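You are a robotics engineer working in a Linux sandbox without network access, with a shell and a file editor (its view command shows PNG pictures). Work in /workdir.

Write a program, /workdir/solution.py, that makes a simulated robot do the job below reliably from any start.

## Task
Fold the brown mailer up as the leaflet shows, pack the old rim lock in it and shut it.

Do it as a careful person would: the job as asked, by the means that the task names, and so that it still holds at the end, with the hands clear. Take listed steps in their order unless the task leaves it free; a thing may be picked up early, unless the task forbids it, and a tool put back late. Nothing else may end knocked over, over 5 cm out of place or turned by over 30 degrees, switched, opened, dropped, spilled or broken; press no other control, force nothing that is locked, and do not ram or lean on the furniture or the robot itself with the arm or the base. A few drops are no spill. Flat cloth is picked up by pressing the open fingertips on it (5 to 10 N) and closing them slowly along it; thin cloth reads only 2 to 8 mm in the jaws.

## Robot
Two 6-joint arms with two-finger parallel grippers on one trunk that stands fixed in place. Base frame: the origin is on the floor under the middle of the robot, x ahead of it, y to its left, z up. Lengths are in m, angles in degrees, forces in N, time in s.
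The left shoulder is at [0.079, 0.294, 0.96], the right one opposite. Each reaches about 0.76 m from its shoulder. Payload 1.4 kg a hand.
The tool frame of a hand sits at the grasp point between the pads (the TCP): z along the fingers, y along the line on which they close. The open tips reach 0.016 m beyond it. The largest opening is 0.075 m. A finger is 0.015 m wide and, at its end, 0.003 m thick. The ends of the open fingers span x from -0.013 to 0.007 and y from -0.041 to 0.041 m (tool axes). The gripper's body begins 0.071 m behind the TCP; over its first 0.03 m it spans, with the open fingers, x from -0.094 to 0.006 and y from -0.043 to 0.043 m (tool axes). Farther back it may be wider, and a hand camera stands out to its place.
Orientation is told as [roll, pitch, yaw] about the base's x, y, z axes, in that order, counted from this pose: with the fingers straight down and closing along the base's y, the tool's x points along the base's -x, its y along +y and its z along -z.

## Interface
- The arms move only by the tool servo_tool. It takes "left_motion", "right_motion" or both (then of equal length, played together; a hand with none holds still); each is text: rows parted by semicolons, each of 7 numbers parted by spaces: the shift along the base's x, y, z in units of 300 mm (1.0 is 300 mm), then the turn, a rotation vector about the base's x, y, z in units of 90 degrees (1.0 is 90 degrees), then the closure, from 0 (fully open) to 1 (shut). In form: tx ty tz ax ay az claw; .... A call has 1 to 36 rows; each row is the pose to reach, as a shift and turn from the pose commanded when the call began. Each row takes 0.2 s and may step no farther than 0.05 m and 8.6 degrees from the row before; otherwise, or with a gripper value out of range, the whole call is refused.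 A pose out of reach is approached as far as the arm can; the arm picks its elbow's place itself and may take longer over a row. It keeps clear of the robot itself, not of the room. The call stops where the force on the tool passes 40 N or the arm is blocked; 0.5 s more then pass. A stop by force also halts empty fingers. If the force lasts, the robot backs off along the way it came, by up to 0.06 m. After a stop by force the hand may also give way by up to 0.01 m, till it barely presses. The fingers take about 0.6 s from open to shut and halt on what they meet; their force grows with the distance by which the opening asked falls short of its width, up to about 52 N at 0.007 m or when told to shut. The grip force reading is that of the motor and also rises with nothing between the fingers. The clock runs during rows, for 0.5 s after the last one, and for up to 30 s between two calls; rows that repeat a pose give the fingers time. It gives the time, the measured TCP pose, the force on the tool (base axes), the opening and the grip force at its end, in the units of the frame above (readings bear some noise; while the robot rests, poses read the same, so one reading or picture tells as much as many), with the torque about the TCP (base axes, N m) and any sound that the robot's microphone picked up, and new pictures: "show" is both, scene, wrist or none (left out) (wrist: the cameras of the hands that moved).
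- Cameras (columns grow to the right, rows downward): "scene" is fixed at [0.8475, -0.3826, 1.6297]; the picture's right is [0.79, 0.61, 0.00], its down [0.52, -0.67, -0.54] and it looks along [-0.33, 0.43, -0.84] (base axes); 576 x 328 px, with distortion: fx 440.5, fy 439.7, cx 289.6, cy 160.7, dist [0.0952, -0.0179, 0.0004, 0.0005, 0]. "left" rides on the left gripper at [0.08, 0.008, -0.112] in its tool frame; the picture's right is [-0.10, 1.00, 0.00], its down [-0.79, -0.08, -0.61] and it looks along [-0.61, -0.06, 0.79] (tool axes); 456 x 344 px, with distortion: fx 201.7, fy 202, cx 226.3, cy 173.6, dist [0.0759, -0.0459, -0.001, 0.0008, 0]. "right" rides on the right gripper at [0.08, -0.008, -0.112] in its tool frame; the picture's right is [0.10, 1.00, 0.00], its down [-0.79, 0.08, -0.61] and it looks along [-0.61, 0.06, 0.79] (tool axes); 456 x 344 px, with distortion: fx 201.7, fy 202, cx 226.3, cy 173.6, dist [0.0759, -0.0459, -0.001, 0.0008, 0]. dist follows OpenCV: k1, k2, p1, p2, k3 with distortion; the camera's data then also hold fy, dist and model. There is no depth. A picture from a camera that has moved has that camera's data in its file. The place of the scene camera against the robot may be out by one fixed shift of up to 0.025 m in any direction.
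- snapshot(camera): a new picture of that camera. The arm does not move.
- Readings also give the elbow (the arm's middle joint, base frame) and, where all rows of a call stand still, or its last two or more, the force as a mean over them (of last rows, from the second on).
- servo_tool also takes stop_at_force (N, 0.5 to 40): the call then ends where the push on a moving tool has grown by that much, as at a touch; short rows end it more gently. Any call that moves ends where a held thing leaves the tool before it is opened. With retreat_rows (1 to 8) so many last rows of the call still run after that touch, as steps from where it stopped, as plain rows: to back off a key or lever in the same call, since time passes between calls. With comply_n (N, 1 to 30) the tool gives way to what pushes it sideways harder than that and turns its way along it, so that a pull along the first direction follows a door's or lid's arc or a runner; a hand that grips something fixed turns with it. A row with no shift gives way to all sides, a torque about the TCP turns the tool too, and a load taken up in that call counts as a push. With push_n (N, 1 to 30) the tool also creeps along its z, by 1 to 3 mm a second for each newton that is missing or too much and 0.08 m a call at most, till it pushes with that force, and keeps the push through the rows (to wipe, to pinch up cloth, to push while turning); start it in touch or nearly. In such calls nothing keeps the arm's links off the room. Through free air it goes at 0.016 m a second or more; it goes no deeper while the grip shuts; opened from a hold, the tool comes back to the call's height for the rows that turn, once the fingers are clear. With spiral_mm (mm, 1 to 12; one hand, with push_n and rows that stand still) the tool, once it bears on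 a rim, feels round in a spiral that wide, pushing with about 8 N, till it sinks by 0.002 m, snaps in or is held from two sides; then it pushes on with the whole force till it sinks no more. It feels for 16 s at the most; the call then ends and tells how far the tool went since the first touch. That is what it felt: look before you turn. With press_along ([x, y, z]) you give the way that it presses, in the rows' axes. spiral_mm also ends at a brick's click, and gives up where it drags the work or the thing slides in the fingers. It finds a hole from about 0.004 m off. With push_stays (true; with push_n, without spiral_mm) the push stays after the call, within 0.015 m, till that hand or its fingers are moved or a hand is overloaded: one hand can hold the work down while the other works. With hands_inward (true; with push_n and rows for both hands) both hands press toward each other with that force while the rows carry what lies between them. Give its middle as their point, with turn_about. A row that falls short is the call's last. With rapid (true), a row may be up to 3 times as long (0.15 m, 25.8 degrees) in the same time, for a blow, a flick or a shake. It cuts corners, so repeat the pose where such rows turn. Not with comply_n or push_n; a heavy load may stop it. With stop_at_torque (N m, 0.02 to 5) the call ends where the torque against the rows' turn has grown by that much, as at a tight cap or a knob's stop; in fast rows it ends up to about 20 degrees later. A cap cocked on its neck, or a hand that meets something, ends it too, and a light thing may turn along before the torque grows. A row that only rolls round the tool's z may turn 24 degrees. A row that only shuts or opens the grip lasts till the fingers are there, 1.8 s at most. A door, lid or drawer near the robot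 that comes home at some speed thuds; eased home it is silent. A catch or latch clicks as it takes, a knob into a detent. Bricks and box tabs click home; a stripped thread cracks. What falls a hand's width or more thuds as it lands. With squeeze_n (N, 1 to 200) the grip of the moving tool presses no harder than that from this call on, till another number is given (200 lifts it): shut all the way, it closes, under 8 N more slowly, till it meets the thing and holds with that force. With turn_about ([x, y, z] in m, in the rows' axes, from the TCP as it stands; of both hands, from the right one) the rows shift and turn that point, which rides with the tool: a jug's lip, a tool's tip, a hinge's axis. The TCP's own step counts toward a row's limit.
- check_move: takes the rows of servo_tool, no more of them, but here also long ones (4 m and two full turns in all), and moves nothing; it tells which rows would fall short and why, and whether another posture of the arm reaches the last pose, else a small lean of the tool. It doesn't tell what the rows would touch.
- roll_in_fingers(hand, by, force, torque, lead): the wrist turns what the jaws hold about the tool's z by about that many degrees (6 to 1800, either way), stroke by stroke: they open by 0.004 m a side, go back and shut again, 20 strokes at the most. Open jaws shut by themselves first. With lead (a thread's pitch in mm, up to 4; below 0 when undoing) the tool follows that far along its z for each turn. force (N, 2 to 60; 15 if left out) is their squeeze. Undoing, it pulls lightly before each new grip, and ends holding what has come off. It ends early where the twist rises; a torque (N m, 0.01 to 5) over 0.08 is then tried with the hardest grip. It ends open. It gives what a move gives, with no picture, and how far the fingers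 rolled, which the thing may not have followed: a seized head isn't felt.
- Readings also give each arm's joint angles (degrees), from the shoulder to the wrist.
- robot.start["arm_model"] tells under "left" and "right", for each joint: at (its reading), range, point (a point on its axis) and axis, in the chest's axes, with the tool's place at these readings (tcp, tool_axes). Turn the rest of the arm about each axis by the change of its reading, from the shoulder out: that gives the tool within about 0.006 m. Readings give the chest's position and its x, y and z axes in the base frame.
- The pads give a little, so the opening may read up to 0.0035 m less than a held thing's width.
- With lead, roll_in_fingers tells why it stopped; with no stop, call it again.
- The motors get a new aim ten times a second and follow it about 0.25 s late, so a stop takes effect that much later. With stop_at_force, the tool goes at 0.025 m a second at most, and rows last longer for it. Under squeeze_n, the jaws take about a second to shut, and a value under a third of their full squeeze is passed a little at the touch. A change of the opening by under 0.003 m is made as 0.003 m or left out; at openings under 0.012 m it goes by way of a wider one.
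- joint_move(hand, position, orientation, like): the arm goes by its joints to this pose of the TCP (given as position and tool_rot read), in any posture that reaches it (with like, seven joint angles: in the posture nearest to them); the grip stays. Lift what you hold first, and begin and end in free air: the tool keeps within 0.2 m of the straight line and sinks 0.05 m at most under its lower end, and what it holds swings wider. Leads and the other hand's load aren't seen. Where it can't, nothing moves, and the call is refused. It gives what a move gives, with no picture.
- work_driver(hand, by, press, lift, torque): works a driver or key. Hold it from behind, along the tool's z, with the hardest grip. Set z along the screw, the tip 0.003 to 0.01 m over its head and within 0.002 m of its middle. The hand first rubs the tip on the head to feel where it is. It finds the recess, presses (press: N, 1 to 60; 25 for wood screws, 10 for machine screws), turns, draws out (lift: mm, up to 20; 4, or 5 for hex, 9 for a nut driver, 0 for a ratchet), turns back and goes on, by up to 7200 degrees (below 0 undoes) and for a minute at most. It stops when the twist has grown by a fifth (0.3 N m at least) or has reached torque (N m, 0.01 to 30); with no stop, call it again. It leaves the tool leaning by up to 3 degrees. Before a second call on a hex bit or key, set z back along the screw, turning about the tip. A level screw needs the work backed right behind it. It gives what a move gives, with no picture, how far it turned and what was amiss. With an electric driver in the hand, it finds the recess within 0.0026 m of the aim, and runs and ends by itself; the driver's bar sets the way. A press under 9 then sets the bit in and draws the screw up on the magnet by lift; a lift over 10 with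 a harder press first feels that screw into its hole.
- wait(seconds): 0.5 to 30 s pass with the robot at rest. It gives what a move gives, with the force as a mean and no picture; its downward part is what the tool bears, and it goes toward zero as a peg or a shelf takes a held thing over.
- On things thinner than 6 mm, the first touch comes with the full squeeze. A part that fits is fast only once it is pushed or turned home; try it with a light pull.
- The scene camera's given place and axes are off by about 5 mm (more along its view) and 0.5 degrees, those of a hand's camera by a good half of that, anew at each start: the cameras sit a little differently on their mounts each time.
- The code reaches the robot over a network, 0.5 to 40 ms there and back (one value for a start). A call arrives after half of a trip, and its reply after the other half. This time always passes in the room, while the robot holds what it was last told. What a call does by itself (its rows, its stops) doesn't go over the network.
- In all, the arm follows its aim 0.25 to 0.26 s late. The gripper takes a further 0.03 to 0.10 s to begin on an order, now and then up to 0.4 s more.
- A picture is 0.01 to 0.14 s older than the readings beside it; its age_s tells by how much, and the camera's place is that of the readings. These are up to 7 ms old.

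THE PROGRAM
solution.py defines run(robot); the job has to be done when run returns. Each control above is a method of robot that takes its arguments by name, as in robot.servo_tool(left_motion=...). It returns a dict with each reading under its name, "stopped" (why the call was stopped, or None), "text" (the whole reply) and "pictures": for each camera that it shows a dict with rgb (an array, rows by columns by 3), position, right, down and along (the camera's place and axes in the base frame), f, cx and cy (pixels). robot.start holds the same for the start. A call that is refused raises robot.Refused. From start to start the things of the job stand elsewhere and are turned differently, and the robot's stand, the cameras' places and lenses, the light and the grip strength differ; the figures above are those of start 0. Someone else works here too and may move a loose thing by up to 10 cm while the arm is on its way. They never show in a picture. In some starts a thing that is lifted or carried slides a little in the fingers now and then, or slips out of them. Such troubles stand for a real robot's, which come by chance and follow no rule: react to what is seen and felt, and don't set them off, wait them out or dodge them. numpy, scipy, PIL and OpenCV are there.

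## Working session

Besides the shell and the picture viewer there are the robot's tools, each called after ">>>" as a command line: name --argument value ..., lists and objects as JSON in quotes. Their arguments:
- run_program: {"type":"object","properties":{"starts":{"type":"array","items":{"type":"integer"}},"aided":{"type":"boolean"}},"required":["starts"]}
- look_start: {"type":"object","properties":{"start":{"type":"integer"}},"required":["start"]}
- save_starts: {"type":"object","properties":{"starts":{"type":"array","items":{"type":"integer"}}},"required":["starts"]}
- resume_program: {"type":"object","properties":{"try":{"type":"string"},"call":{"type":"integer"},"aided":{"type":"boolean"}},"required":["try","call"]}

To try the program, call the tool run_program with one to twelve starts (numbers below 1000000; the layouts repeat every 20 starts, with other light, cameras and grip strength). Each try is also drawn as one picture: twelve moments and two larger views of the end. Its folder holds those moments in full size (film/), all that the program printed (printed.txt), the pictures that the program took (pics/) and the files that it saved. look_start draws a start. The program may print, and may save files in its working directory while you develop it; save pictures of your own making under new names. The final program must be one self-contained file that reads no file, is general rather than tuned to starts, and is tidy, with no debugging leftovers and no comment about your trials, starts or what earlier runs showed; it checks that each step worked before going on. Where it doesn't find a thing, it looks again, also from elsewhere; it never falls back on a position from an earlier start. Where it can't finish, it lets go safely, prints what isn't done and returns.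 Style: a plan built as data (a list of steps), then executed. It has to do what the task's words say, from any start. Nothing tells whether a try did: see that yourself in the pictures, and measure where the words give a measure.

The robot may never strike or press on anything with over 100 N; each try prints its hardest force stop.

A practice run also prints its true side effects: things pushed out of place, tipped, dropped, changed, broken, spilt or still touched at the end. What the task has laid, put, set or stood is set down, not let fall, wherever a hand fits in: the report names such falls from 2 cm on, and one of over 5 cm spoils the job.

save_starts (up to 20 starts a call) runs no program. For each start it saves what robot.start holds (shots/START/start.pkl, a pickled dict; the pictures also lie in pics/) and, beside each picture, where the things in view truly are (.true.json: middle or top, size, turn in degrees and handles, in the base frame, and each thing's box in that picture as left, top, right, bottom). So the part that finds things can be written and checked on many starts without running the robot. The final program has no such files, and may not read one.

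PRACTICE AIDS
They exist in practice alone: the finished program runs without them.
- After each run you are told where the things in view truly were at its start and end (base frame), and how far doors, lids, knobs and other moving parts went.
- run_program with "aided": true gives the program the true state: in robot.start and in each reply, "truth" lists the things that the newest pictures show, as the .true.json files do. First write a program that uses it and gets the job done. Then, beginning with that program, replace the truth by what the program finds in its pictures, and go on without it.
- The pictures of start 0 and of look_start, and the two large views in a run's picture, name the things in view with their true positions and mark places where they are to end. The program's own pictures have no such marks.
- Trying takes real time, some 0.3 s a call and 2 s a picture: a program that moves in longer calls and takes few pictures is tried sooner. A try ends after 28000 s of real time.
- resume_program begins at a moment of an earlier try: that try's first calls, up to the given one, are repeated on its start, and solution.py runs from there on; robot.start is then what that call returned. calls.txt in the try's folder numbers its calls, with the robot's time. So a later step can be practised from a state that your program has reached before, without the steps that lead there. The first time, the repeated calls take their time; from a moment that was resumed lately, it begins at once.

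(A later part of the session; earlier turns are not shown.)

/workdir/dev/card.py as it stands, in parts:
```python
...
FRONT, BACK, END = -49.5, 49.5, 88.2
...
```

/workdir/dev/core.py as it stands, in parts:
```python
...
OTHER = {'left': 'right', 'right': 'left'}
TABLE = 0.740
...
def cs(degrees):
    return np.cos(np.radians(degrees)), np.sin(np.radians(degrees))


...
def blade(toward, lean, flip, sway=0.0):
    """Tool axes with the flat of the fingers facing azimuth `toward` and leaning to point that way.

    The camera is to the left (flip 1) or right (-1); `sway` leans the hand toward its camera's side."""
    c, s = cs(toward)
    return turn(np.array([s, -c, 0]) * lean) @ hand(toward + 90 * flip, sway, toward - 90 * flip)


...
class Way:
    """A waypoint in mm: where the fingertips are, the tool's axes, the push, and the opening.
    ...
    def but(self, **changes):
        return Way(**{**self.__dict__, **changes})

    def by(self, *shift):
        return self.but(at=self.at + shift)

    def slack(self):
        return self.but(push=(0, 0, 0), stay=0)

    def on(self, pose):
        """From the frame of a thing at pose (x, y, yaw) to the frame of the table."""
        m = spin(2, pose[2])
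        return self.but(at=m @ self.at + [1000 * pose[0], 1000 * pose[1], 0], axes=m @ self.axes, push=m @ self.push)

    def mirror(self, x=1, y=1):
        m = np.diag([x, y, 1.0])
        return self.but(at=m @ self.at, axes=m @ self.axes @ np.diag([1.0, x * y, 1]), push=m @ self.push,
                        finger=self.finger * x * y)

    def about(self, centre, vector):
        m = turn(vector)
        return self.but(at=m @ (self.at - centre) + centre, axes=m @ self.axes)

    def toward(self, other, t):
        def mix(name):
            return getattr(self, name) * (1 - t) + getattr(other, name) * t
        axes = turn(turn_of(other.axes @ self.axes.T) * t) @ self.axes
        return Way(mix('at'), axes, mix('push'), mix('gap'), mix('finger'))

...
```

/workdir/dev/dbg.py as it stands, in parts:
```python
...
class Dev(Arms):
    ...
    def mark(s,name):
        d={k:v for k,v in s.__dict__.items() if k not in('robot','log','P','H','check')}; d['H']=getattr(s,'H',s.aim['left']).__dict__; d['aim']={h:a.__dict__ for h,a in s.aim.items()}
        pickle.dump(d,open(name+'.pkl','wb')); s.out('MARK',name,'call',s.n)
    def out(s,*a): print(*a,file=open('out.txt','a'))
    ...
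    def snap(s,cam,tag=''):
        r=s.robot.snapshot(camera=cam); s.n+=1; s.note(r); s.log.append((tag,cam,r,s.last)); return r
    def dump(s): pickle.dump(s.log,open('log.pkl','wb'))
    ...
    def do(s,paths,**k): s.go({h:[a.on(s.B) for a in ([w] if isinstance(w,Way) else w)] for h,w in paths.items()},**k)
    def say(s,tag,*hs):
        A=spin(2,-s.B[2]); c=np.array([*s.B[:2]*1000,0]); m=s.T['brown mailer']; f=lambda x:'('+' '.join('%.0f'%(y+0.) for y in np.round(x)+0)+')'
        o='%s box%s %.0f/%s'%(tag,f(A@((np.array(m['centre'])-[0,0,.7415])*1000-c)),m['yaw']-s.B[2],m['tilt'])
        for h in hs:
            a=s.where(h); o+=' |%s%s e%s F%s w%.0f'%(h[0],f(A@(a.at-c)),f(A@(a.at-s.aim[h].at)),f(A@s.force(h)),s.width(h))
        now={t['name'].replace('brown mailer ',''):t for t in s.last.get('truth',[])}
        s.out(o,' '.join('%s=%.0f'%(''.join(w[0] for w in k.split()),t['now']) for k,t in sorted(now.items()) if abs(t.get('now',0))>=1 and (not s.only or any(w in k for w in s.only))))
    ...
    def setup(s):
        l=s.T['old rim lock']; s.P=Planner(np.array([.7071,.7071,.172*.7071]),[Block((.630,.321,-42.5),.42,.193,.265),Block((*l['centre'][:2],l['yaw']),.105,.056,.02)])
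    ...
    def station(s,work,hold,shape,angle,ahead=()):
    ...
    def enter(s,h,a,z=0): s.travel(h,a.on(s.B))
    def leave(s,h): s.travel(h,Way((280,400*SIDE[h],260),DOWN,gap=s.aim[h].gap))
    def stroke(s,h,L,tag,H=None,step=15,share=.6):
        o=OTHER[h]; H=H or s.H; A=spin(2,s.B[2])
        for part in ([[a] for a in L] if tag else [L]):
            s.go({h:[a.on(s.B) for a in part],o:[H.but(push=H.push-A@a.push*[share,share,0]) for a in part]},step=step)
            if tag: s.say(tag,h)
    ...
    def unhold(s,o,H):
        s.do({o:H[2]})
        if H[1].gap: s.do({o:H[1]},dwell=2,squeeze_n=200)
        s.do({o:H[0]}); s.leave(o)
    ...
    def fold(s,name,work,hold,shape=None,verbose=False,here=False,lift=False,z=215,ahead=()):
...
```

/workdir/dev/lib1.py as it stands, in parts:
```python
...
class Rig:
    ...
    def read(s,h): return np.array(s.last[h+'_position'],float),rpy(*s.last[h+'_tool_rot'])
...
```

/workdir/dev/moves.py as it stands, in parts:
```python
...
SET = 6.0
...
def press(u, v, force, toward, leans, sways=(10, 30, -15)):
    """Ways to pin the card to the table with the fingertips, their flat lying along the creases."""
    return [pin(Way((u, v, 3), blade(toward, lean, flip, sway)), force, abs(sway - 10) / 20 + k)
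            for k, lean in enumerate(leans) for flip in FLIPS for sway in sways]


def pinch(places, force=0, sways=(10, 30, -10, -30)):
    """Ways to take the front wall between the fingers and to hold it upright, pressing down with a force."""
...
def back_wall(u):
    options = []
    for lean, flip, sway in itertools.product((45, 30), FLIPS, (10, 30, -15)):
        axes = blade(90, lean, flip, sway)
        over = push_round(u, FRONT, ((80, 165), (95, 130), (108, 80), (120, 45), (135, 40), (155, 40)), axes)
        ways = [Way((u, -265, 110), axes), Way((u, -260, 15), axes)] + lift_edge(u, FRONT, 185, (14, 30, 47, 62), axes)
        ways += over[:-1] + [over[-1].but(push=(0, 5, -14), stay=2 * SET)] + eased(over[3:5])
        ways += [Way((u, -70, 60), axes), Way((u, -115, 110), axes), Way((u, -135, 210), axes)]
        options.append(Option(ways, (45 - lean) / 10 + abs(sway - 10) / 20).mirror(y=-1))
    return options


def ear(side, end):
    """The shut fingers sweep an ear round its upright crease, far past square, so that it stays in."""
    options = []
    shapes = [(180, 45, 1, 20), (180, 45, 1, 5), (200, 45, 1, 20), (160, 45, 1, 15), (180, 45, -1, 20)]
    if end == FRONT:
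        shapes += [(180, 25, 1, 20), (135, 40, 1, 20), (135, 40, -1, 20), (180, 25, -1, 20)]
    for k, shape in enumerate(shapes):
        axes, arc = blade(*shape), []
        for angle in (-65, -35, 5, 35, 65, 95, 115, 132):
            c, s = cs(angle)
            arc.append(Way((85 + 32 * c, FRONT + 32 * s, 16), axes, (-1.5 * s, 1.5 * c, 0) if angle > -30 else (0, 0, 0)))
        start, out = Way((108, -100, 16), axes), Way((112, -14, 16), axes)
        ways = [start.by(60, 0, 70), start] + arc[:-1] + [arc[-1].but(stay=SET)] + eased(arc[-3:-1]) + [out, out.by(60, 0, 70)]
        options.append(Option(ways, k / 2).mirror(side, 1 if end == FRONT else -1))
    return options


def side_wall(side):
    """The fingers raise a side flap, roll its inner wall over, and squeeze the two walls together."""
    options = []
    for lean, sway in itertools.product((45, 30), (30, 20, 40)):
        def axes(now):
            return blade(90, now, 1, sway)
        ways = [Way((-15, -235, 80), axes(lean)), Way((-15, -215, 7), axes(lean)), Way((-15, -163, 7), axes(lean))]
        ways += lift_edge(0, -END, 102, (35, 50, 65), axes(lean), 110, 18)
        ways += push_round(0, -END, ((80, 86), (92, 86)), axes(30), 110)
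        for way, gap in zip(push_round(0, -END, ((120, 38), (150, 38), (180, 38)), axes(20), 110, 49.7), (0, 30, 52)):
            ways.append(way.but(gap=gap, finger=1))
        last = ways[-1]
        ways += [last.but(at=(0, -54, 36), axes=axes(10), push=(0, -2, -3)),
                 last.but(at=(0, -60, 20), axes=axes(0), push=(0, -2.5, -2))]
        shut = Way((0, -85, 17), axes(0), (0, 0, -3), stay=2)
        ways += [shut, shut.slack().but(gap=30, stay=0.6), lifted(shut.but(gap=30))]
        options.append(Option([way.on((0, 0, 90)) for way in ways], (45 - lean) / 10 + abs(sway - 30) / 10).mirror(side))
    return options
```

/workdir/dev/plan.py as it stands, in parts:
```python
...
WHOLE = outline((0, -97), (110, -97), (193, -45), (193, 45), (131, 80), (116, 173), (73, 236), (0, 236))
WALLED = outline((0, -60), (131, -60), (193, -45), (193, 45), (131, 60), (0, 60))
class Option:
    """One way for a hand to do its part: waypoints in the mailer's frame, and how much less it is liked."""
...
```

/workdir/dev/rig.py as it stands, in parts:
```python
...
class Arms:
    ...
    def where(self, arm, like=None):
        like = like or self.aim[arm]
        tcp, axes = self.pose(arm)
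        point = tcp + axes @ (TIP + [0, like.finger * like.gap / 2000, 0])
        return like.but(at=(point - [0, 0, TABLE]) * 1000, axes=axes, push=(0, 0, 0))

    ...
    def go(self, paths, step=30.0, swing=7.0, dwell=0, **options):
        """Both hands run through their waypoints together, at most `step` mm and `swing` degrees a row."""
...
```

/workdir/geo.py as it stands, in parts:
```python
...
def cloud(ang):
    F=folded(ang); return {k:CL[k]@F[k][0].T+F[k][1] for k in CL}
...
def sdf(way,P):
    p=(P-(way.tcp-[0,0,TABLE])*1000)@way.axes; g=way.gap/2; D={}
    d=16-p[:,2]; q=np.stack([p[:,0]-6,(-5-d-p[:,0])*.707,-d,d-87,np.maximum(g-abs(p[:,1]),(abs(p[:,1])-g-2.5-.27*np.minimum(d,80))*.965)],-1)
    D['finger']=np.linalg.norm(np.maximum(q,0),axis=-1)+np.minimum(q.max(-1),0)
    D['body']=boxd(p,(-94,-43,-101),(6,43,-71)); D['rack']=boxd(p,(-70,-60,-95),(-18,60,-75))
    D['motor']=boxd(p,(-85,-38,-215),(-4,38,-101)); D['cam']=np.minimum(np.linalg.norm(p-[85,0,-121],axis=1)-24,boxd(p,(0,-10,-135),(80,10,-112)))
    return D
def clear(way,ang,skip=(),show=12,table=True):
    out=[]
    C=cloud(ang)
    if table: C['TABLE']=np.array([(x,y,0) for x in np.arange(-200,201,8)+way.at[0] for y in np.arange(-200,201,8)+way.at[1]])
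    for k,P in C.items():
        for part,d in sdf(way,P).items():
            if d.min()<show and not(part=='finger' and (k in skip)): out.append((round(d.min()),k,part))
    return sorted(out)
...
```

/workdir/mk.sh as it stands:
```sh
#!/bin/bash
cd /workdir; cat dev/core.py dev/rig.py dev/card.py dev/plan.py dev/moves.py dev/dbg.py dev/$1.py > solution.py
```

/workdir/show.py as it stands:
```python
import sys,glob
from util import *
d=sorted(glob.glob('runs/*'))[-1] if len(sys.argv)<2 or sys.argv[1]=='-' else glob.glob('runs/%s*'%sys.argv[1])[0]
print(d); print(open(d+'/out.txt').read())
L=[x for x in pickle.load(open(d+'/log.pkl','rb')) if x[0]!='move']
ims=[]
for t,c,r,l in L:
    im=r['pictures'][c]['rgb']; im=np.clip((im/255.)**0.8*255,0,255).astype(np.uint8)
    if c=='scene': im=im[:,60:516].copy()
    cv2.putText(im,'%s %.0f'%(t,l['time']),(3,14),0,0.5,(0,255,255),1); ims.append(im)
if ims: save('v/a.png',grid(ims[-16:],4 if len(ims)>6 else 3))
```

```bash
cd /workdir; python - <<'E'
s=open('dev/moves.py').read()
s=s.replace("over[-1].but(push=(0, 5, -14), stay=2 * SET)","over[-1].but(push=(0, 7, -20), stay=2 * SET)")
s=s.replace("for angle in (-65, -35, 5, 35, 65, 95, 115, 132):","for angle in (-72, -40, 0, 35, 65, 95, 115, 132):")
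s=s.replace("if angle > -30 else","if angle > -60 else")
old=s[s.index("        shut = Way((0, -85, 17)"):s.index("        options.append(Option([way.on((0, 0, 90))")]
s=s.replace(old,"""        ways.append(Way((0, -85, 24), axes(0)))
""")
open('dev/moves.py','w').write(s)
s=open('dev/dbg.py').read()
s+='''    def side(s,name,side,ahead=(),verbose=True):
        work,hold=side_wall(side),pinch((-35*side,-55*side),10)
        h,L,H=s.station(work,hold,WALLED,0,ahead); o=OTHER[h]; s.hold(o,H)
        s.do({o:H[3].slack().about((-END*side,0,0),(0,-13*side,0))}); s.enter(h,L[0]); s.do({h:L[1:3]},step=20); s.say('in',h,o)
        s.do({o:[H[3].slack().about((-END*side,0,0),(0,-2*side,0)),H[3]]},step=8); s.say('low',h)
        s.stroke(h,L[3:-1],None,share=0); s.say('over',h); s.mark(name+'over'); b=L[-1]
        s.do({h:b},dwell=5,squeeze_n=20); s.say('jam',h); d=b.but(push=(0,0,-18))
        s.do({h:d},dwell=2); s.say('down',h); s.do({h:d},dwell=5,squeeze_n=200); s.say('shut',h)
        at=s.where(h).at; s.do({h:b}); s.do({h:b.but(gap=30)},dwell=3); s.say('open',h)
        t=b.on(s.B); t=t.but(at=(*at[:2],51)); s.go({h:[t.but(gap=30).by(0,0,18),t.by(0,0,15)]},dwell=3); s.go({h:[t,t.but(push=(0,0,-10))]},step=5,dwell=3); s.say('top',h)
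        s.go({h:[t,t.by(0,0,50)]}); s.leave(h); s.unhold(o,H); s.say(name+' free'); s.snap('scene',name); s.mark(name)
'''
open('dev/dbg.py','w').write(s)
E
cat > /tmp/g.py <<'E'
exec(open('/workdir/geo.py').read())
for k,o in enumerate(ear(1,BACK)):
    for w,e in zip(o.ways[1:10],(-42,-42,-25,15,50,80,110,125,140)):
        c=clear(w,{'front':90,'back':92,'lid':-22,'right back ear':e,'right front ear':86,'left back ear':-42},skip=('right back ear',),show=8)
        if c: print(k,w.at.round(),' '.join('%s/%s:%d'%(b,p,a) for a,b,p in c[:3]))
E
python /tmp/g.py
```

```text
0 [71. 20. 16.] right wing/body:5 right wing/finger:6 right front ear/finger:8
0 [64. 26. 16.] right wing/body:-1 right wing/finger:-1 back/finger:2
1 [95. 80. 16.] right wing/rack:5
1 [82. 18. 16.] right front ear/finger:2
1 [71. 20. 16.] right front ear/finger:-1
1 [64. 26. 16.] right front ear/finger:0
2 [95. 80. 16.] right wing/rack:6
2 [82. 18. 16.] right front ear/finger:3
2 [71. 20. 16.] right front ear/finger:-1
2 [64. 26. 16.] right front ear/finger:2
3 [82. 18. 16.] right wing/body:2 right wing/finger:3
3 [71. 20. 16.] right wing/body:-6 right wing/finger:-4 back/finger:5
3 [64. 26. 16.] right wing/body:-14 right wing/finger:-9 back/finger:-4
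4 [95. 80. 16.] right wing/rack:5
4 [71. 20. 16.] right wing/finger:1 right wing/body:6
4 [64. 26. 16.] right wing/finger:-6 back/finger:-1 right wing/body:-1
```

```bash
cd /workdir; python - <<'E'
s=open('dev/moves.py').read()
s=s.replace("""(200, 45, 1, 20), (160, 45, 1, 15), (180, 45, -1, 20)]
    if end == FRONT:
        shapes += [""","""(200, 45, 1, 20)]
    if end == FRONT:
        shapes += [(160, 45, 1, 15), (180, 45, -1, 20), """)
open('dev/moves.py','w').write(s)
E
cat > dev/e21.py <<'E'
def run(robot):
    g=Dev(robot,'/workdir/runs/038_start3/f1.pkl'); g.setup()
    E=lambda side,end:(ear(side,end),pinch((-35*side,-60*side),6))
    S=lambda side:(side_wall(side),pinch((-35*side,-55*side),10))
    try:
        g.fold('b',back_wall(30),press(30,-18,18,90,(35,)),WHOLE)
        Q=((1,FRONT),(1,BACK),(-1,FRONT),(-1,BACK))
        for k,q in enumerate(Q): g.fold('e%d'%k,*E(*q),WALLED,ahead=[E(*x) for x in Q[k+1:]]+[S(-1),S(1)])
        g.only=('wall',)
        g.side('s1',-1,ahead=[S(1)])
        g.side('s2',1)
    except Trouble as e: g.out(e,g.last['text'][:100])
    finally: g.dump()
E
./mk.sh e21; python mock.py 3 runs/038_start3/f1.pkl
```

```text
plan left [-25. -21.   0.   7.   2.] [  0.351  -0.072 -42.   ]
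plan carry right 10 [ 0.426 -0.022 18.   ]
plan left [24. 25.  0.  6.  0.] [ 0.426 -0.022 18.   ]
plan None [-999. -999. -999. -999. -999.] [ 0.426 -0.022 18.   ]
plan carry right 7 [ 3.76e-01 -4.70e-02  6.30e+01]
plan left [21. 25.  0.  8.  8.] [ 3.76e-01 -4.70e-02  6.30e+01]
plan left [15. 15.  0.  0.  0.] [ 3.76e-01 -4.70e-02  6.30e+01]
plan right [13. 17.  1.  7.  8.] [ 3.76e-01 -4.70e-02  6.30e+01]
plan None [-999. -999. -999. -999. -999.] [ 3.76e-01 -4.70e-02  6.30e+01]
plan carry left 5 [ 4.01e-01 -4.70e-02  1.08e+02]
plan right [25. 25.  1.  0.  4.] [ 4.01e-01 -4.70e-02  1.08e+02]
plan None [-999. -999. -999. -999. -999.] [ 4.01e-01 -4.70e-02  1.08e+02]
plan carry right 20 [ 4.51e-01 -1.22e-01  2.58e+02]
plan left [23. 25.  0.  0. 13.] [ 4.51e-01 -1.22e-01  2.58e+02]
plan right [22. 25.  1.  1.  9.] [ 4.51e-01 -1.22e-01  2.58e+02]
 t=413
```

>>> resume_program --try "038_start3" --call 34 --aided true

```text
start 3: the program ran to its end; ended at 437 s after 149 calls; force stops 0; side effects: none; picture: runs/051_start3/film.png
truly, at the start (base frame, m): brown mailer middle [0.392, -0.008, 0.741], turned -16.0 degrees; old rim lock middle [0.588, -0.172, 0.75], turned 35.0 degrees; brown mailer inside top [0.393, -0.004, 0.743], turned -16.0 degrees; brown mailer front wall middle [0.373, -0.078, 0.741], turned to 0.0 degrees (shut 90.0, open 0.0); brown mailer left back ear middle [0.31, 0.09, 0.741], turned to 0.0 degrees (shut 90.0, open 0.0); brown mailer left inner wall middle [0.232, 0.037, 0.741], turned to 0.0 degrees (shut 90.0, open 0.0); brown mailer left wall top middle [0.258, 0.03, 0.741], turned to -0.0 degrees (shut 90.0, open 0.0); brown mailer left outer wall middle [0.284, 0.023, 0.741], turned to -0.0 degrees (shut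 90.0, open 0.0); brown mailer left front ear middle [0.271, -0.048, 0.741], turned to -0.0 degrees (shut 90.0, open 0.0); brown mailer right front ear middle [0.475, -0.106, 0.741], turned to -0.0 degrees (shut 90.0, open 0.0); brown mailer left lid wing middle [0.341, 0.159, 0.741], turned to 0.0 degrees (shut 90.0, open 0.0); brown mailer back wall middle [0.412, 0.063, 0.741], turned to -0.0 degrees (shut 90.0, open 0.0); brown mailer lid middle [0.432, 0.132, 0.741], turned to -0.0 degrees (shut 90.0, open 0.0); brown mailer right outer wall middle [0.501, -0.038, 0.741], turned to -0.0 degrees (shut 90.0, open 0.0); brown mailer right wall top middle [0.527, -0.045, 0.741], turned to 0.0 degrees (shut 90.0, open 0.0); brown mailer tuck flap middle [0.45, 0.198, 0.741], turned to -0.0 degrees (shut 90.0, open 0.0)
truly, at the end (base frame, m): brown mailer middle [0.447, -0.057, 0.741], turned -88.0 degrees; old rim lock middle [0.588, -0.172, 0.75], turned 35.0 degrees; brown mailer inside top [0.451, -0.057, 0.743], turned -88.0 degrees; brown mailer right inner wall middle [0.451, -0.216, 0.762], turned to -0.4 degrees (shut 90.0, open 0.0); brown mailer right front ear middle [0.398, -0.163, 0.766], turned to 24.2 degrees (shut 90.0, open 0.0); brown mailer right wall top middle [0.451, -0.196, 0.744], turned to 40.8 degrees (shut 90.0, open 0.0); brown mailer right lid wing middle [0.526, -0.149, 0.833], turned to -0.2 degrees (shut 90.0, open 0.0); brown mailer right outer wall middle [0.45, -0.17, 0.742], turned to 0.7 degrees (shut 90.0, open 0.0); mailer leaflet middle [0.633, 0.319, 0.873], turned -43.0 degrees; brown mailer right back ear middle [0.48, -0.141, 0.766], turned to 90.0 degrees (shut 90.0, open 0.0); brown mailer left inner wall middle [0.442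, 0.101, 0.763], turned to -0.5 degrees (shut 90.0, open 0.0); brown mailer front wall middle [0.387, -0.059, 0.763], turned to 64.5 degrees (shut 90.0, open 0.0); brown mailer left front ear middle [0.385, 0.047, 0.762], turned to 2.7 degrees (shut 90.0, open 0.0); brown mailer left wall top middle [0.443, 0.082, 0.745], turned to 42.4 degrees (shut 90.0, open 0.0)
truly, parts that move: brown mailer front wall turns from 90 (shut) to 0 (open) degrees: 0 at the start, 0 to 90.3 on the way, 64.5 at the end; brown mailer left back ear turns from 90 (shut) to 0 (open) degrees: 0 at the start, -73.9 to 153.3 on the way, 89.9 at the end; brown mailer left inner wall turns from 90 (shut) to 0 (open) degrees: 0 at the start, -0.5 to 13.5 on the way, -0.5 at the end; brown mailer left wall top turns from 90 (shut) to 0 (open) degrees: -0 at the start, -0 to 42.6 on the way, 42.4 at the end; brown mailer left outer wall turns from 90 (shut) to 0 (open) degrees: -0 at the start, -0 to 4 on the way, 0.9 at the end; brown mailer left front ear turns from 90 (shut) to 0 (open) degrees: -0 at the start, -9.4 to 26.9 on the way, 2.7 at the end; brown mailer right front ear turns from 90 (shut) to 0 (open) degrees: -0 at the start, -0 to 130.9 on the way, 24.2 at the end; brown mailer left lid wing turns from 90 (shut) to 0 (open) degrees: 0 at the start, 0 to 0 on the way, 0 at the end
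```

```bash
cd /workdir; python show.py | grep -v '^plan'
```

```text
runs/051_start3
carried box(1 2 6) 0/7 |r(36 -48 15) e(1 1 0) F(0 0 -1) w2 bw=14 fw=83 rfe=1
b held box(0 0 -1) -1/0 |l(33 11 17) e(3 -4 -5) F(0 -5 -18) w0 |r(27 -15 -1) e(-3 3 -4) F(-1 3 -18) w0 bw=159 fw=58 lbe=-74 l=-42 rbe=-74 rfe=1 tf=-1
b free box(0 0 -1) -1/0 fw=58 l=-21 tf=-1
MARK b call 55
carried box(2 1 1) -1/2 |r(35 -47 18) e(0 2 3) F(0 -1 -1) w2 bw=89 fw=88 lbe=-42 l=-21 rbe=-41 rfe=1
e0 held box(-3 -1 -1) -1/0 |l(71 -27 16) e(7 -1 0) F(-3 -2 -2) w0 |r(-63 -47 13) e(-3 2 -2) F(0 0 -4) w2 bw=87 fw=89 lbe=-41 rbe=-41 rfe=131
e0 free box(-1 1 -1) -1/0 bw=87 lbe=-41 l=-21 rbe=-41 tf=-1
MARK e0 call 77
e1 held box(-4 -3 -1) -1/0 |l(62 31 14) e(-2 5 -2) F(0 1 0) w0 |r(-39 -50 10) e(-4 -1 -5) F(0 1 -3) w2 bw=83 fw=90 lbe=-41 l=-21 rbe=154 rfe=76
e1 free box(-2 1 -1) -1/0 bw=84 fw=64 lbe=-41 l=-21 tf=-1
MARK e1 call 92
e2 held box(-3 7 -1) -1/0 |r(-70 -48 12) e(-7 -22 -4) F(3 2 1) w0 |l(42 -41 12) e(7 8 -3) F(-2 -2 -8) w2 bw=83 fw=88 lbe=-41 lfe=27 rbe=90 rfe=5
e2 free box(-17 5 -1) 0/0 bw=83 fw=64 lbe=-41 lfe=27 l=-21 tf=-1
MARK e2 call 107
carried box(2 2 0) -1/1 |r(36 -47 14) e(1 2 -1) F(0 0 0) w2 bw=83 fw=89 lbe=-41 lfe=27 l=-21 rbe=90 rfe=24
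e3 held box(5 -5 -1) 1/0 |r(-62 28 16) e(1 2 0) F(1 1 0) w0 |l(65 -52 12) e(5 -2 -3) F(0 1 -3) w2 bw=84 fw=90 lbe=153 lfe=27 l=-21 rbe=90 rfe=25
e3 free box(3 -1 -1) 1/0 bw=84 lbe=90 lfe=27 l=-21 tf=-1
MARK e3 call 129
carried box(-2 1 2) -360/2 |r(34 -49 16) e(-1 0 1) F(0 0 0) w2 bw=84 fw=87
in box(3 6 25) 0/12 |l(-163 -15 6) e(0 0 -1) F(0 0 0) w0 |r(59 -44 28) e(0 5 6) F(-1 0 -1) w2 bw=84 fw=88 row=4 rwt=7
low box(5 6 -1) 0/0 |l(-164 -13 5) e(-1 2 -2) F(0 -1 1) w0 bw=84 fw=89 liw=14 low=4 lwt=19 riw=1 row=1 rwt=1
over box(5 6 -1) -1/0 |l(-84 -11 7) e(-24 -11 -13) F(0 0 0) w52 bw=84 fw=89 lwt=43 riw=1 row=1 rwt=1
MARK s1over call 146
jam box(5 6 -1) -1/0 |l(-87 0 22) e(-2 0 -2) F(0 0 -1) w17 bw=84 fw=89 lwt=43 riw=1 row=1 rwt=1
down box(5 6 -1) -1/0 |l(-99 -18 4) e(-14 -18 -20) F(0 0 -13) w0 bw=84 fw=89 lwt=42 riw=1 row=1 rwt=1
shut box(5 6 -1) -1/0 |l(-99 -18 4) e(-14 -18 -20) F(0 0 -13) w0 bw=84 fw=89 lwt=42 riw=1 row=1 rwt=1
open box(5 6 -1) -1/0 |l(-88 -2 19) e(-3 -2 -5) F(0 0 0) w30 bw=84 fw=89 lwt=42 riw=1 row=1 rwt=1
top box(5 6 -1) -1/0 |l(-113 -36 25) e(-14 -18 -26) F(0 -1 -1) w0 bw=84 fw=89 lwt=42 riw=1 row=1 rwt=1
s1 free box(2 5 -1) 0/0 fw=64 lwt=42 riw=1 rwt=1
MARK s1 call 160
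in box(-3 2 26) 0/12 |r(163 -16 7) e(0 -1 0) F(0 0 0) w0 |l(-60 -48 29) e(-1 1 7) F(2 0 -2) w2 bw=84 fw=90 low=3 lwt=42 riw=1 rwt=1
low box(-2 5 -1) 0/0 |r(165 -16 5) e(2 -1 -2) F(0 0 1) w0 bw=84 fw=90 low=1 lwt=42 riw=14 row=4 rwt=24
over box(-2 6 -1) 1/0 |r(81 -12 8) e(21 -12 -12) F(0 0 0) w52 bw=84 fw=90 low=1 lwt=42 rwt=41
MARK s2over call 169
jam box(-2 4 -1) 0/0 |r(91 1 24) e(6 1 0) F(-1 0 -1) w10 bw=84 fw=90 low=1 lwt=42 rwt=41
down box(0 4 -1) 0/0 |r(86 -3 21) e(1 -3 -3) F(0 0 -18) w2 bw=84 fw=90 low=1 lwt=42 rwt=41
shut box(0 4 -1) 0/0 |r(86 -3 21) e(1 -3 -3) F(0 0 -18) w2 bw=84 fw=90 low=1 lwt=42 rwt=41
open box(0 4 -1) 0/0 |r(85 1 24) e(0 1 0) F(0 0 0) w30 bw=84 fw=90 low=1 lwt=42 rwt=41
top box(0 4 -1) 0/0 |r(97 -31 27) e(11 -27 -24) F(0 -1 -2) w0 bw=84 fw=90 low=1 lwt=42 rwt=41
s2 free box(0 5 -1) 0/0 fw=64 lwt=42 rwt=41
MARK s2 call 183
```

```bash
cd /workdir; cat > dev/e22.py <<'E'
def run(robot):
    g=Dev(robot,'/workdir/runs/051_start3/e1.pkl'); g.setup(); g.only=('wall','right')
    try:
        g.snap('scene'); g.say('start'); g.side('s1',1)
    except Trouble as e: g.out(e,g.last['text'][:100])
    finally: g.dump()
E
./mk.sh e22; python mock.py 3 runs/051_start3/e1.pkl
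```

```text
plan None [-999. -999. -999. -999. -999.] [ 4.22e-01 -7.10e-02  7.60e+01]
plan carry right 14 [ 3.97e-01  4.00e-03 -5.90e+01]
plan right [23. 25.  1.  0.  9.] [ 3.97e-01  4.00e-03 -5.90e+01]
 t=294
```

>>> resume_program --try "051_start3" --call 92 --aided true

```text
start 3: the program ran to its end; ended at 297 s after 31 calls; force stops 0; side effects: none; picture: runs/052_start3/film.png
truly, at the start (base frame, m): brown mailer middle [0.392, -0.008, 0.741], turned -16.0 degrees; old rim lock middle [0.588, -0.172, 0.75], turned 35.0 degrees; brown mailer inside top [0.393, -0.004, 0.743], turned -16.0 degrees; brown mailer front wall middle [0.373, -0.078, 0.741], turned to 0.0 degrees (shut 90.0, open 0.0); brown mailer left back ear middle [0.31, 0.09, 0.741], turned to 0.0 degrees (shut 90.0, open 0.0); brown mailer left inner wall middle [0.232, 0.037, 0.741], turned to 0.0 degrees (shut 90.0, open 0.0); brown mailer left wall top middle [0.258, 0.03, 0.741], turned to -0.0 degrees (shut 90.0, open 0.0); brown mailer left outer wall middle [0.284, 0.023, 0.741], turned to -0.0 degrees (shut 90.0, open 0.0); brown mailer left front ear middle [0.271, -0.048, 0.741], turned to -0.0 degrees (shut 90.0, open 0.0); brown mailer right front ear middle [0.475, -0.106, 0.741], turned to -0.0 degrees (shut 90.0, open 0.0); brown mailer left lid wing middle [0.341, 0.159, 0.741], turned to 0.0 degrees (shut 90.0, open 0.0); brown mailer back wall middle [0.412, 0.063, 0.741], turned to -0.0 degrees (shut 90.0, open 0.0); brown mailer lid middle [0.432, 0.132, 0.741], turned to -0.0 degrees (shut 90.0, open 0.0); brown mailer right outer wall middle [0.501, -0.038, 0.741], turned to -0.0 degrees (shut 90.0, open 0.0); brown mailer right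 wall top middle [0.527, -0.045, 0.741], turned to 0.0 degrees (shut 90.0, open 0.0); brown mailer tuck flap middle [0.45, 0.198, 0.741], turned to -0.0 degrees (shut 90.0, open 0.0)
truly, at the end (base frame, m): brown mailer middle [0.407, 0.002, 0.741], turned -59.0 degrees; old rim lock middle [0.588, -0.172, 0.75], turned 35.0 degrees; brown mailer inside top [0.41, 0.004, 0.743], turned -59.0 degrees; brown mailer left lid wing middle [0.422, 0.121, 0.834], turned to 0.0 degrees (shut 90.0, open 0.0); brown mailer left inner wall middle [0.321, 0.145, 0.744], turned to 1.2 degrees (shut 90.0, open 0.0); brown mailer left wall top middle [0.335, 0.122, 0.742], turned to 1.2 degrees (shut 90.0, open 0.0); brown mailer left back ear middle [0.408, 0.123, 0.763], turned to -33.1 degrees (shut 90.0, open 0.0); mailer leaflet middle [0.633, 0.319, 0.873], turned -43.0 degrees; brown mailer left outer wall middle [0.349, 0.099, 0.742], turned to 0.9 degrees (shut 90.0, open 0.0); brown mailer right front ear middle [0.419, -0.096, 0.771], turned to 75.9 degrees (shut 90.0, open 0.0); brown mailer left front ear middle [0.302, 0.063, 0.762], turned to 0.1 degrees (shut 90.0, open 0.0); brown mailer tuck flap middle [0.495, 0.055, 0.894], turned to -1.3 degrees (shut 90.0, open 0.0); brown mailer right wall top middle [0.469, -0.1, 0.781], turned to 49.7 degrees (shut 90.0, open 0.0); brown mailer right inner wall middle [0.457, -0.081, 0.792], turned to 62.0 degrees (shut 90.0, open 0.0); brown mailer lid middle [0.47, 0.04, 0.833], turned to -20.6 degrees (shut 90.0, open 0.0); brown mailer right outer wall middle [0.461, -0.087, 0.76], turned to 48.9 degrees (shut 90.0, open 0.0)
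truly, parts that move: brown mailer front wall turns from 90 (shut) to 0 (open) degrees: 0 at the start, 0 to 90 on the way, 64.5 at the end; brown mailer left back ear turns from 90 (shut) to 0 (open) degrees: 0 at the start, -73.9 to 0.1 on the way, -33.1 at the end; brown mailer left inner wall turns from 90 (shut) to 0 (open) degrees: 0 at the start, 0 to 1.2 on the way, 1.2 at the end; brown mailer left wall top turns from 90 (shut) to 0 (open) degrees: -0 at the start, -0 to 6.4 on the way, 1.2 at the end; brown mailer left outer wall turns from 90 (shut) to 0 (open) degrees: -0 at the start, -0 to 3.2 on the way, 0.9 at the end; brown mailer left front ear turns from 90 (shut) to 0 (open) degrees: -0 at the start, -0 to 0.1 on the way, 0.1 at the end; brown mailer right front ear turns from 90 (shut) to 0 (open) degrees: -0 at the start, -0 to 130.9 on the way, 75.9 at the end; brown mailer left lid wing turns from 90 (shut) to 0 (open) degrees: 0 at the start, 0 to 0 on the way, 0 at the end
```

```bash
cd /workdir; python show.py | grep -v '^plan'
```

```text
runs/052_start3
start box(0 0 -1) 0/0 bw=84 fw=64
carried box(5 3 3) 0/4 |r(35 -48 17) e(0 1 2) F(0 0 0) w2 bw=83 fw=85 rbe=90 rfe=76
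in box(-2 1 20) 0/10 |r(165 -16 8) e(2 -1 1) F(-1 1 -1) w0 |l(-58 -48 28) e(2 1 5) F(3 0 -2) w2 bw=84 fw=89 low=3 lwt=6 rbe=90 rfe=76
low box(1 4 -1) 0/0 |r(165 -16 6) e(2 -1 -1) F(-1 1 0) w0 bw=84 fw=89 liw=1 low=1 lwt=1 rbe=90 rfe=76 riw=8 row=17 rwt=9
over box(0 4 -1) 1/0 |r(67 -4 17) e(7 -4 -3) F(1 0 -1) w52 bw=84 fw=88 liw=1 low=1 lwt=1 rbe=89 rfe=89 riw=60 row=88 rwt=94
MARK s1over call 109
jam box(0 4 0) 1/0 |r(80 -3 25) e(-5 -3 1) F(0 1 -1) w22 bw=85 fw=88 liw=1 low=1 lwt=1 rbe=90 rfe=89 riw=61 row=90 rwt=95
down box(0 4 -1) 1/0 |r(82 -7 21) e(-3 -7 -3) F(0 1 -18) w18 bw=85 fw=88 liw=1 low=1 lwt=1 rbe=90 rfe=90 riw=78 row=90 rwt=84
shut box(0 4 -1) 0/0 |r(86 -7 21) e(1 -7 -3) F(0 0 -18) w8 bw=85 fw=88 liw=1 low=1 lwt=1 rbe=90 rfe=90 riw=111 row=90 rwt=69
open box(0 4 -1) 0/0 |r(85 -3 24) e(0 -3 0) F(0 1 -1) w30 bw=85 fw=88 liw=1 low=1 lwt=1 rbe=89 rfe=89 riw=91 row=88 rwt=68
top box(0 4 -1) 0/0 |r(84 -8 51) e(-2 -1 0) F(0 0 -10) w0 bw=85 fw=88 liw=1 low=1 lwt=1 rbe=88 rfe=84 riw=68 row=49 rwt=54
s1 free box(2 5 -1) 0/0 liw=1 lwt=1 rfe=76 riw=62 row=49 rwt=50
MARK s1 call 123
```

```bash
cd /workdir; python - <<'E'
s=open('dev/dbg.py').read()
old=s[s.index("        s.stroke(h,L[3:-1],None,share=0); s.say('over',h)"):]
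s=s.replace(old,"""        s.stroke(h,L[3:-1],None,share=0); s.say('over',h); s.mark(name+'over'); s.latch(h,L[-1])
        s.leave(h); s.unhold(o,H); s.say(name+' free'); s.snap('scene',name); s.mark(name)
    def latch(s,h,b):
        b=b.by(0,0,4); s.do({h:b},dwell=5,squeeze_n=200); s.say('shut',h); at=s.where(h).at
        s.do({h:b.but(push=(0,0,-8))},dwell=3,squeeze_n=6); s.say('light',h); d=b.by(0,0,-18).but(push=(0,0,-10))
        s.do({h:d},step=3,dwell=3); s.say('slid',h)
        s.do({h:d.but(gap=14)},dwell=3); s.say('open',h); s.do({h:b.but(gap=30)},dwell=3,squeeze_n=200); s.say('wide',h)
        t=b.on(s.B); t=t.but(at=(*at[:2],51)); s.go({h:[t.but(gap=30).by(0,0,18),t.by(0,0,15)]},dwell=3); s.go({h:[t,t.but(push=(0,0,-10))]},step=5,dwell=3); s.say('top',h)
        s.go({h:[t,t.by(0,0,50)]})
""")
open('dev/dbg.py','w').write(s)
E
cat > dev/e23.py <<'E'
def run(robot):
    g=Dev(robot,'/workdir/runs/052_start3/s1over.pkl'); g.setup(); g.only=('right inner','right wall','right outer','back wall')
    try: g.latch('right',side_wall(1)[0].ways[-1])
    except Trouble as e: g.out(e,g.last['text'][:100])
    finally: g.dump()
E
./mk.sh e23; python mock.py 3 runs/052_start3/s1over.pkl
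```

```text
dry run ok t=289
```

>>> resume_program --try "052_start3" --call 109 --aided true

```text
start 3: the program ran to its end; ended at 289 s after 8 calls; force stops 0; side effects: lock mailer front is still touched; picture: runs/053_start3/film.png
truly, at the start (base frame, m): brown mailer middle [0.392, -0.008, 0.741], turned -16.0 degrees; old rim lock middle [0.588, -0.172, 0.75], turned 35.0 degrees; brown mailer inside top [0.393, -0.004, 0.743], turned -16.0 degrees; brown mailer front wall middle [0.373, -0.078, 0.741], turned to 0.0 degrees (shut 90.0, open 0.0); brown mailer left back ear middle [0.31, 0.09, 0.741], turned to 0.0 degrees (shut 90.0, open 0.0); brown mailer left inner wall middle [0.232, 0.037, 0.741], turned to 0.0 degrees (shut 90.0, open 0.0); brown mailer left wall top middle [0.258, 0.03, 0.741], turned to -0.0 degrees (shut 90.0, open 0.0); brown mailer left outer wall middle [0.284, 0.023, 0.741], turned to -0.0 degrees (shut 90.0, open 0.0); brown mailer left front ear middle [0.271, -0.048, 0.741], turned to -0.0 degrees (shut 90.0, open 0.0); brown mailer right front ear middle [0.475, -0.106, 0.741], turned to -0.0 degrees (shut 90.0, open 0.0); brown mailer left lid wing middle [0.341, 0.159, 0.741], turned to 0.0 degrees (shut 90.0, open 0.0); brown mailer back wall middle [0.412, 0.063, 0.741], turned to -0.0 degrees (shut 90.0, open 0.0); brown mailer lid middle [0.432, 0.132, 0.741], turned to -0.0 degrees (shut 90.0, open 0.0); brown mailer right outer wall middle [0.501, -0.038, 0.741], turned to -0.0 degrees (shut 90.0, open 0.0); brown mailer right wall top middle [0.527, -0.045, 0.741], turned to 0.0 degrees (shut 90.0, open 0.0); brown mailer tuck flap middle [0.45, 0.198, 0.741], turned to -0.0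 degrees (shut 90.0, open 0.0)
truly, at the end (base frame, m): brown mailer middle [0.406, 0.002, 0.742], turned -59.0 degrees; old rim lock middle [0.588, -0.172, 0.75], turned 35.0 degrees; brown mailer inside top [0.409, 0.004, 0.743], turned -59.0 degrees; brown mailer left front ear middle [0.308, 0.067, 0.764], turned to 0.1 degrees (shut 90.0, open 0.0); brown mailer front wall middle [0.363, -0.024, 0.765], turned to 88.7 degrees (shut 90.0, open 0.0); brown mailer right wall top middle [0.45, -0.071, 0.79], turned to 80.4 degrees (shut 90.0, open 0.0); brown mailer left outer wall middle [0.348, 0.098, 0.742], turned to 1.0 degrees (shut 90.0, open 0.0); brown mailer right lid wing middle [0.513, -0.043, 0.835], turned to -0.2 degrees (shut 90.0, open 0.0); brown mailer right inner wall middle [0.448, -0.068, 0.767], turned to 98.6 degrees (shut 90.0, open 0.0); brown mailer right outer wall middle [0.451, -0.074, 0.766], turned to 89.5 degrees (shut 90.0, open 0.0); brown mailer right front ear middle [0.425, -0.086, 0.765], turned to 89.4 degrees (shut 90.0, open 0.0); brown mailer right back ear middle [0.474, -0.056, 0.765], turned to 89.4 degrees (shut 90.0, open 0.0); brown mailer back wall middle [0.449, 0.028, 0.766], turned to 88.6 degrees (shut 90.0, open 0.0); brown mailer left back ear middle [0.406, 0.122, 0.764], turned to -33.1 degrees (shut 90.0, open 0.0); brown mailer left inner wall middle [0.32, 0.145, 0.744], turned to 1.2 degrees (shut 90.0, open 0.0); brown mailer lid middle [0.465, 0.037, 0.834], turned to -20.6 degrees (shut 90.0, open 0.0)
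truly, parts that move: brown mailer front wall turns from 90 (shut) to 0 (open) degrees: 0 at the start, 0 to 89.5 on the way, 88.7 at the end; brown mailer left back ear turns from 90 (shut) to 0 (open) degrees: 0 at the start, -41.4 to 0 on the way, -33.1 at the end; brown mailer left inner wall turns from 90 (shut) to 0 (open) degrees: 0 at the start, 0 to 1.2 on the way, 1.2 at the end; brown mailer left wall top turns from 90 (shut) to 0 (open) degrees: -0 at the start, -0 to 6.4 on the way, 1.2 at the end; brown mailer left outer wall turns from 90 (shut) to 0 (open) degrees: -0 at the start, -0 to 3.2 on the way, 1 at the end; brown mailer left front ear turns from 90 (shut) to 0 (open) degrees: -0 at the start, -0 to 0.1 on the way, 0.1 at the end; brown mailer right front ear turns from 90 (shut) to 0 (open) degrees: -0 at the start, -0 to 89.6 on the way, 89.4 at the end; brown mailer left lid wing turns from 90 (shut) to 0 (open) degrees: 0 at the start, 0 to 0 on the way, 0 at the end
```

```bash
cd /workdir; python show.py | grep -v '^plan'
```

```text
runs/053_start3
shut box(1 0 0) 0/1 |r(86 -9 21) e(1 -9 -7) F(0 0 2) w8 bw=85 riw=112 row=90 rwt=68
light box(1 -1 -1) -1/0 |r(86 -12 18) e(1 -12 -10) F(0 0 -6) w9 bw=85 riw=112 row=90 rwt=68
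  HEARD heard: click
slid box(1 -1 -1) -1/0 |r(86 -14 3) e(1 -14 -7) F(0 0 -9) w9 bw=88 riw=99 row=90 rwt=82
open box(1 -1 -1) -1/0 |r(87 -13 3) e(2 -13 -7) F(0 0 -9) w14 bw=89 riw=99 row=90 rwt=81
wide box(1 -1 -1) -1/0 |r(89 -1 28) e(4 -1 0) F(0 0 0) w30 bw=89 riw=99 row=90 rwt=80
top box(1 -1 -1) -1/0 |r(88 -13 51) e(2 -3 0) F(0 0 -10) w0 bw=89 riw=99 row=90 rwt=80
```

```bash
cd /workdir; cat > /tmp/g.py <<'E'
exec(open('/workdir/geo.py').read())
def dmin(w,P): return min(d.min() for d in sdf(w,P).values())
def path(axes,end,r=32,z=16):
    A=(-72,-40,0,35,65,95,115,132) if end==BACK else (-45,0,35,65,95,115,132)
    arc=[Way((85+r*cs(a)[0],FRONT+r*cs(a)[1],z),axes) for a in A]
    st=Way((104,-104,z),axes) if end==BACK else Way((112,-90,z),axes)
    W=[st.by(50,0,60),st]+arc+[arc[-1].by(35,0,45)]
    return [w.mirror(1,1 if end==FRONT else -1) for w in W]
for end in (BACK,FRONT):
  name='right back ear' if end==BACK else 'right front ear'
  ang={'front':90,'back':86,'lid':-21,'right back ear':-42 if end==BACK else 86}
  C=cloud(ang); E={a:cloud({**ang,name:a})[name] for a in range(-45,176,5)}
  hard=np.concatenate([C[k] for k in ('front','back')]); soft=np.concatenate([C[k] for k in C if k in('lid','right wing','tuck','right front ear','right back ear') and k!=name])
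  res=[]
  for shape in itertools.product((135,160,180,200),(25,35,45,55),(1,-1),(-15,0,15,30)):
    W=path(blade(*shape),end); S=[a.toward(b,t) for a,b in zip(W,W[1:]) for t in (.33,.67,1)]
    h=min(dmin(w,hard) for w in S); so=min(dmin(w,soft) for w in S)
    low=min(((w.tcp-[0,0,TABLE])*1000+w.axes@p)[2] for w in S[3:4] for p in([6,43,-71],[6,-43,-71],[-94,43,-71],[-94,-43,-71],[-70,60,-75],[-70,-60,-75],[-18,60,-75],[-18,-60,-75],[105,0,-115]))
    if h<5 or so<-2 or low<20: continue
    fin=[];e0=min(dmin(w,E[-40 if end==BACK else 0]) for w in S[:3])
    for e in ((0,0,0),(7,0,0),(-7,0,0),(0,7,0),(0,-7,0),(0,0,6)):
        a=-40 if end==BACK else 0
        for w in [x.toward(y,t) for x,y in zip(S[2:-3],S[3:-3]) for t in(.5,1)]:
            while a<175 and dmin(w.by(*e),E[a])<1.5: a+=5
        fin.append(a)
    res.append((shape,round(h),round(so),round(low),round(e0),min(fin),fin[0]))
  print(name,'shape hard soft low start min nominal'); [print(' ',*r) for r in res if r[1]>=8 and r[4]>4 and r[5]>=115]
E
time python /tmp/g.py
```

```text
right back ear shape hard soft low start min nominal
  (135, 35, 1, -15) 8 3 38 5 135 145
  (180, 45, 1, 15) 11 5 39 5 135 145
right front ear shape hard soft low start min nominal
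  (160, 25, 1, 0) 10 2 73 14 135 150
  (160, 35, 1, 0) 10 3 56 16 135 145
  (160, 45, 1, 0) 10 5 38 17 135 145
  (180, 45, 1, 15) 8 6 39 18 140 145
  (180, 45, -1, 30) 9 5 36 17 135 145
  (200, 25, 1, 15) 11 1 72 12 135 150
  (200, 35, 1, 15) 13 -1 57 10 135 145
real	0m14.066s
user	0m13.576s
sys	0m0.044s
```

```bash
cd /workdir; python - <<'E'
s=open('/tmp/g.py').read()
s=s.replace("h=min(dmin(w,hard) for w in S);","h=min(dmin(w,hard) for w in S[:-15]); late=min(dmin(w,hard) for w in S[-15:]);")
s=s.replace("if h<5 or so<-2 or low<20","if h<13 or late<0 or so<-3 or low<22")
s=s.replace("min(fin),fin[0]))","min(fin),round(late)))").replace("if r[1]>=8 and r[4]>4 and r[5]>=115","if r[4]>3 and r[5]>=125")
s=s.replace("(135,160,180,200),(25,35,45,55),(1,-1),(-15,0,15,30)","(110,135,160,180,200),(30,45),(1,-1),(-30,-15,0,15,30)").replace("Way((104,-104,z),axes)","Way((100,-108,z),axes)")
open('/tmp/g.py','w').write(s)
E
python /tmp/g.py
```

```text
right back ear shape hard soft low start min nominal
  (135, 45, 1, -15) 27 8 22 9 135 7
  (160, 45, 1, 0) 26 10 38 7 135 11
  (180, 45, 1, 15) 24 5 39 7 135 11
  (180, 45, -1, 30) 20 7 36 6 130 12
  (200, 45, 1, 30) 24 8 36 6 135 7
  (200, 45, -1, 0) 24 0 38 13 135 1
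  (200, 45, -1, 15) 20 4 39 5 130 11
right front ear shape hard soft low start min nominal
  (135, 30, 1, -15) 26 6 46 18 140 6
  (135, 45, 1, -15) 26 10 22 23 140 5
  (160, 30, 1, 0) 26 3 64 15 135 10
  (160, 45, 1, 0) 27 5 38 17 135 10
  (180, 30, 1, 15) 27 6 66 19 140 7
  (180, 45, 1, 15) 28 6 39 18 140 8
  (180, 45, -1, 30) 25 5 36 17 135 9
  (200, 30, 1, 15) 23 0 66 11 135 12
  (200, 30, 1, 30) 29 8 57 22 140 2
  (200, 45, 1, 30) 29 6 36 18 135 4
```

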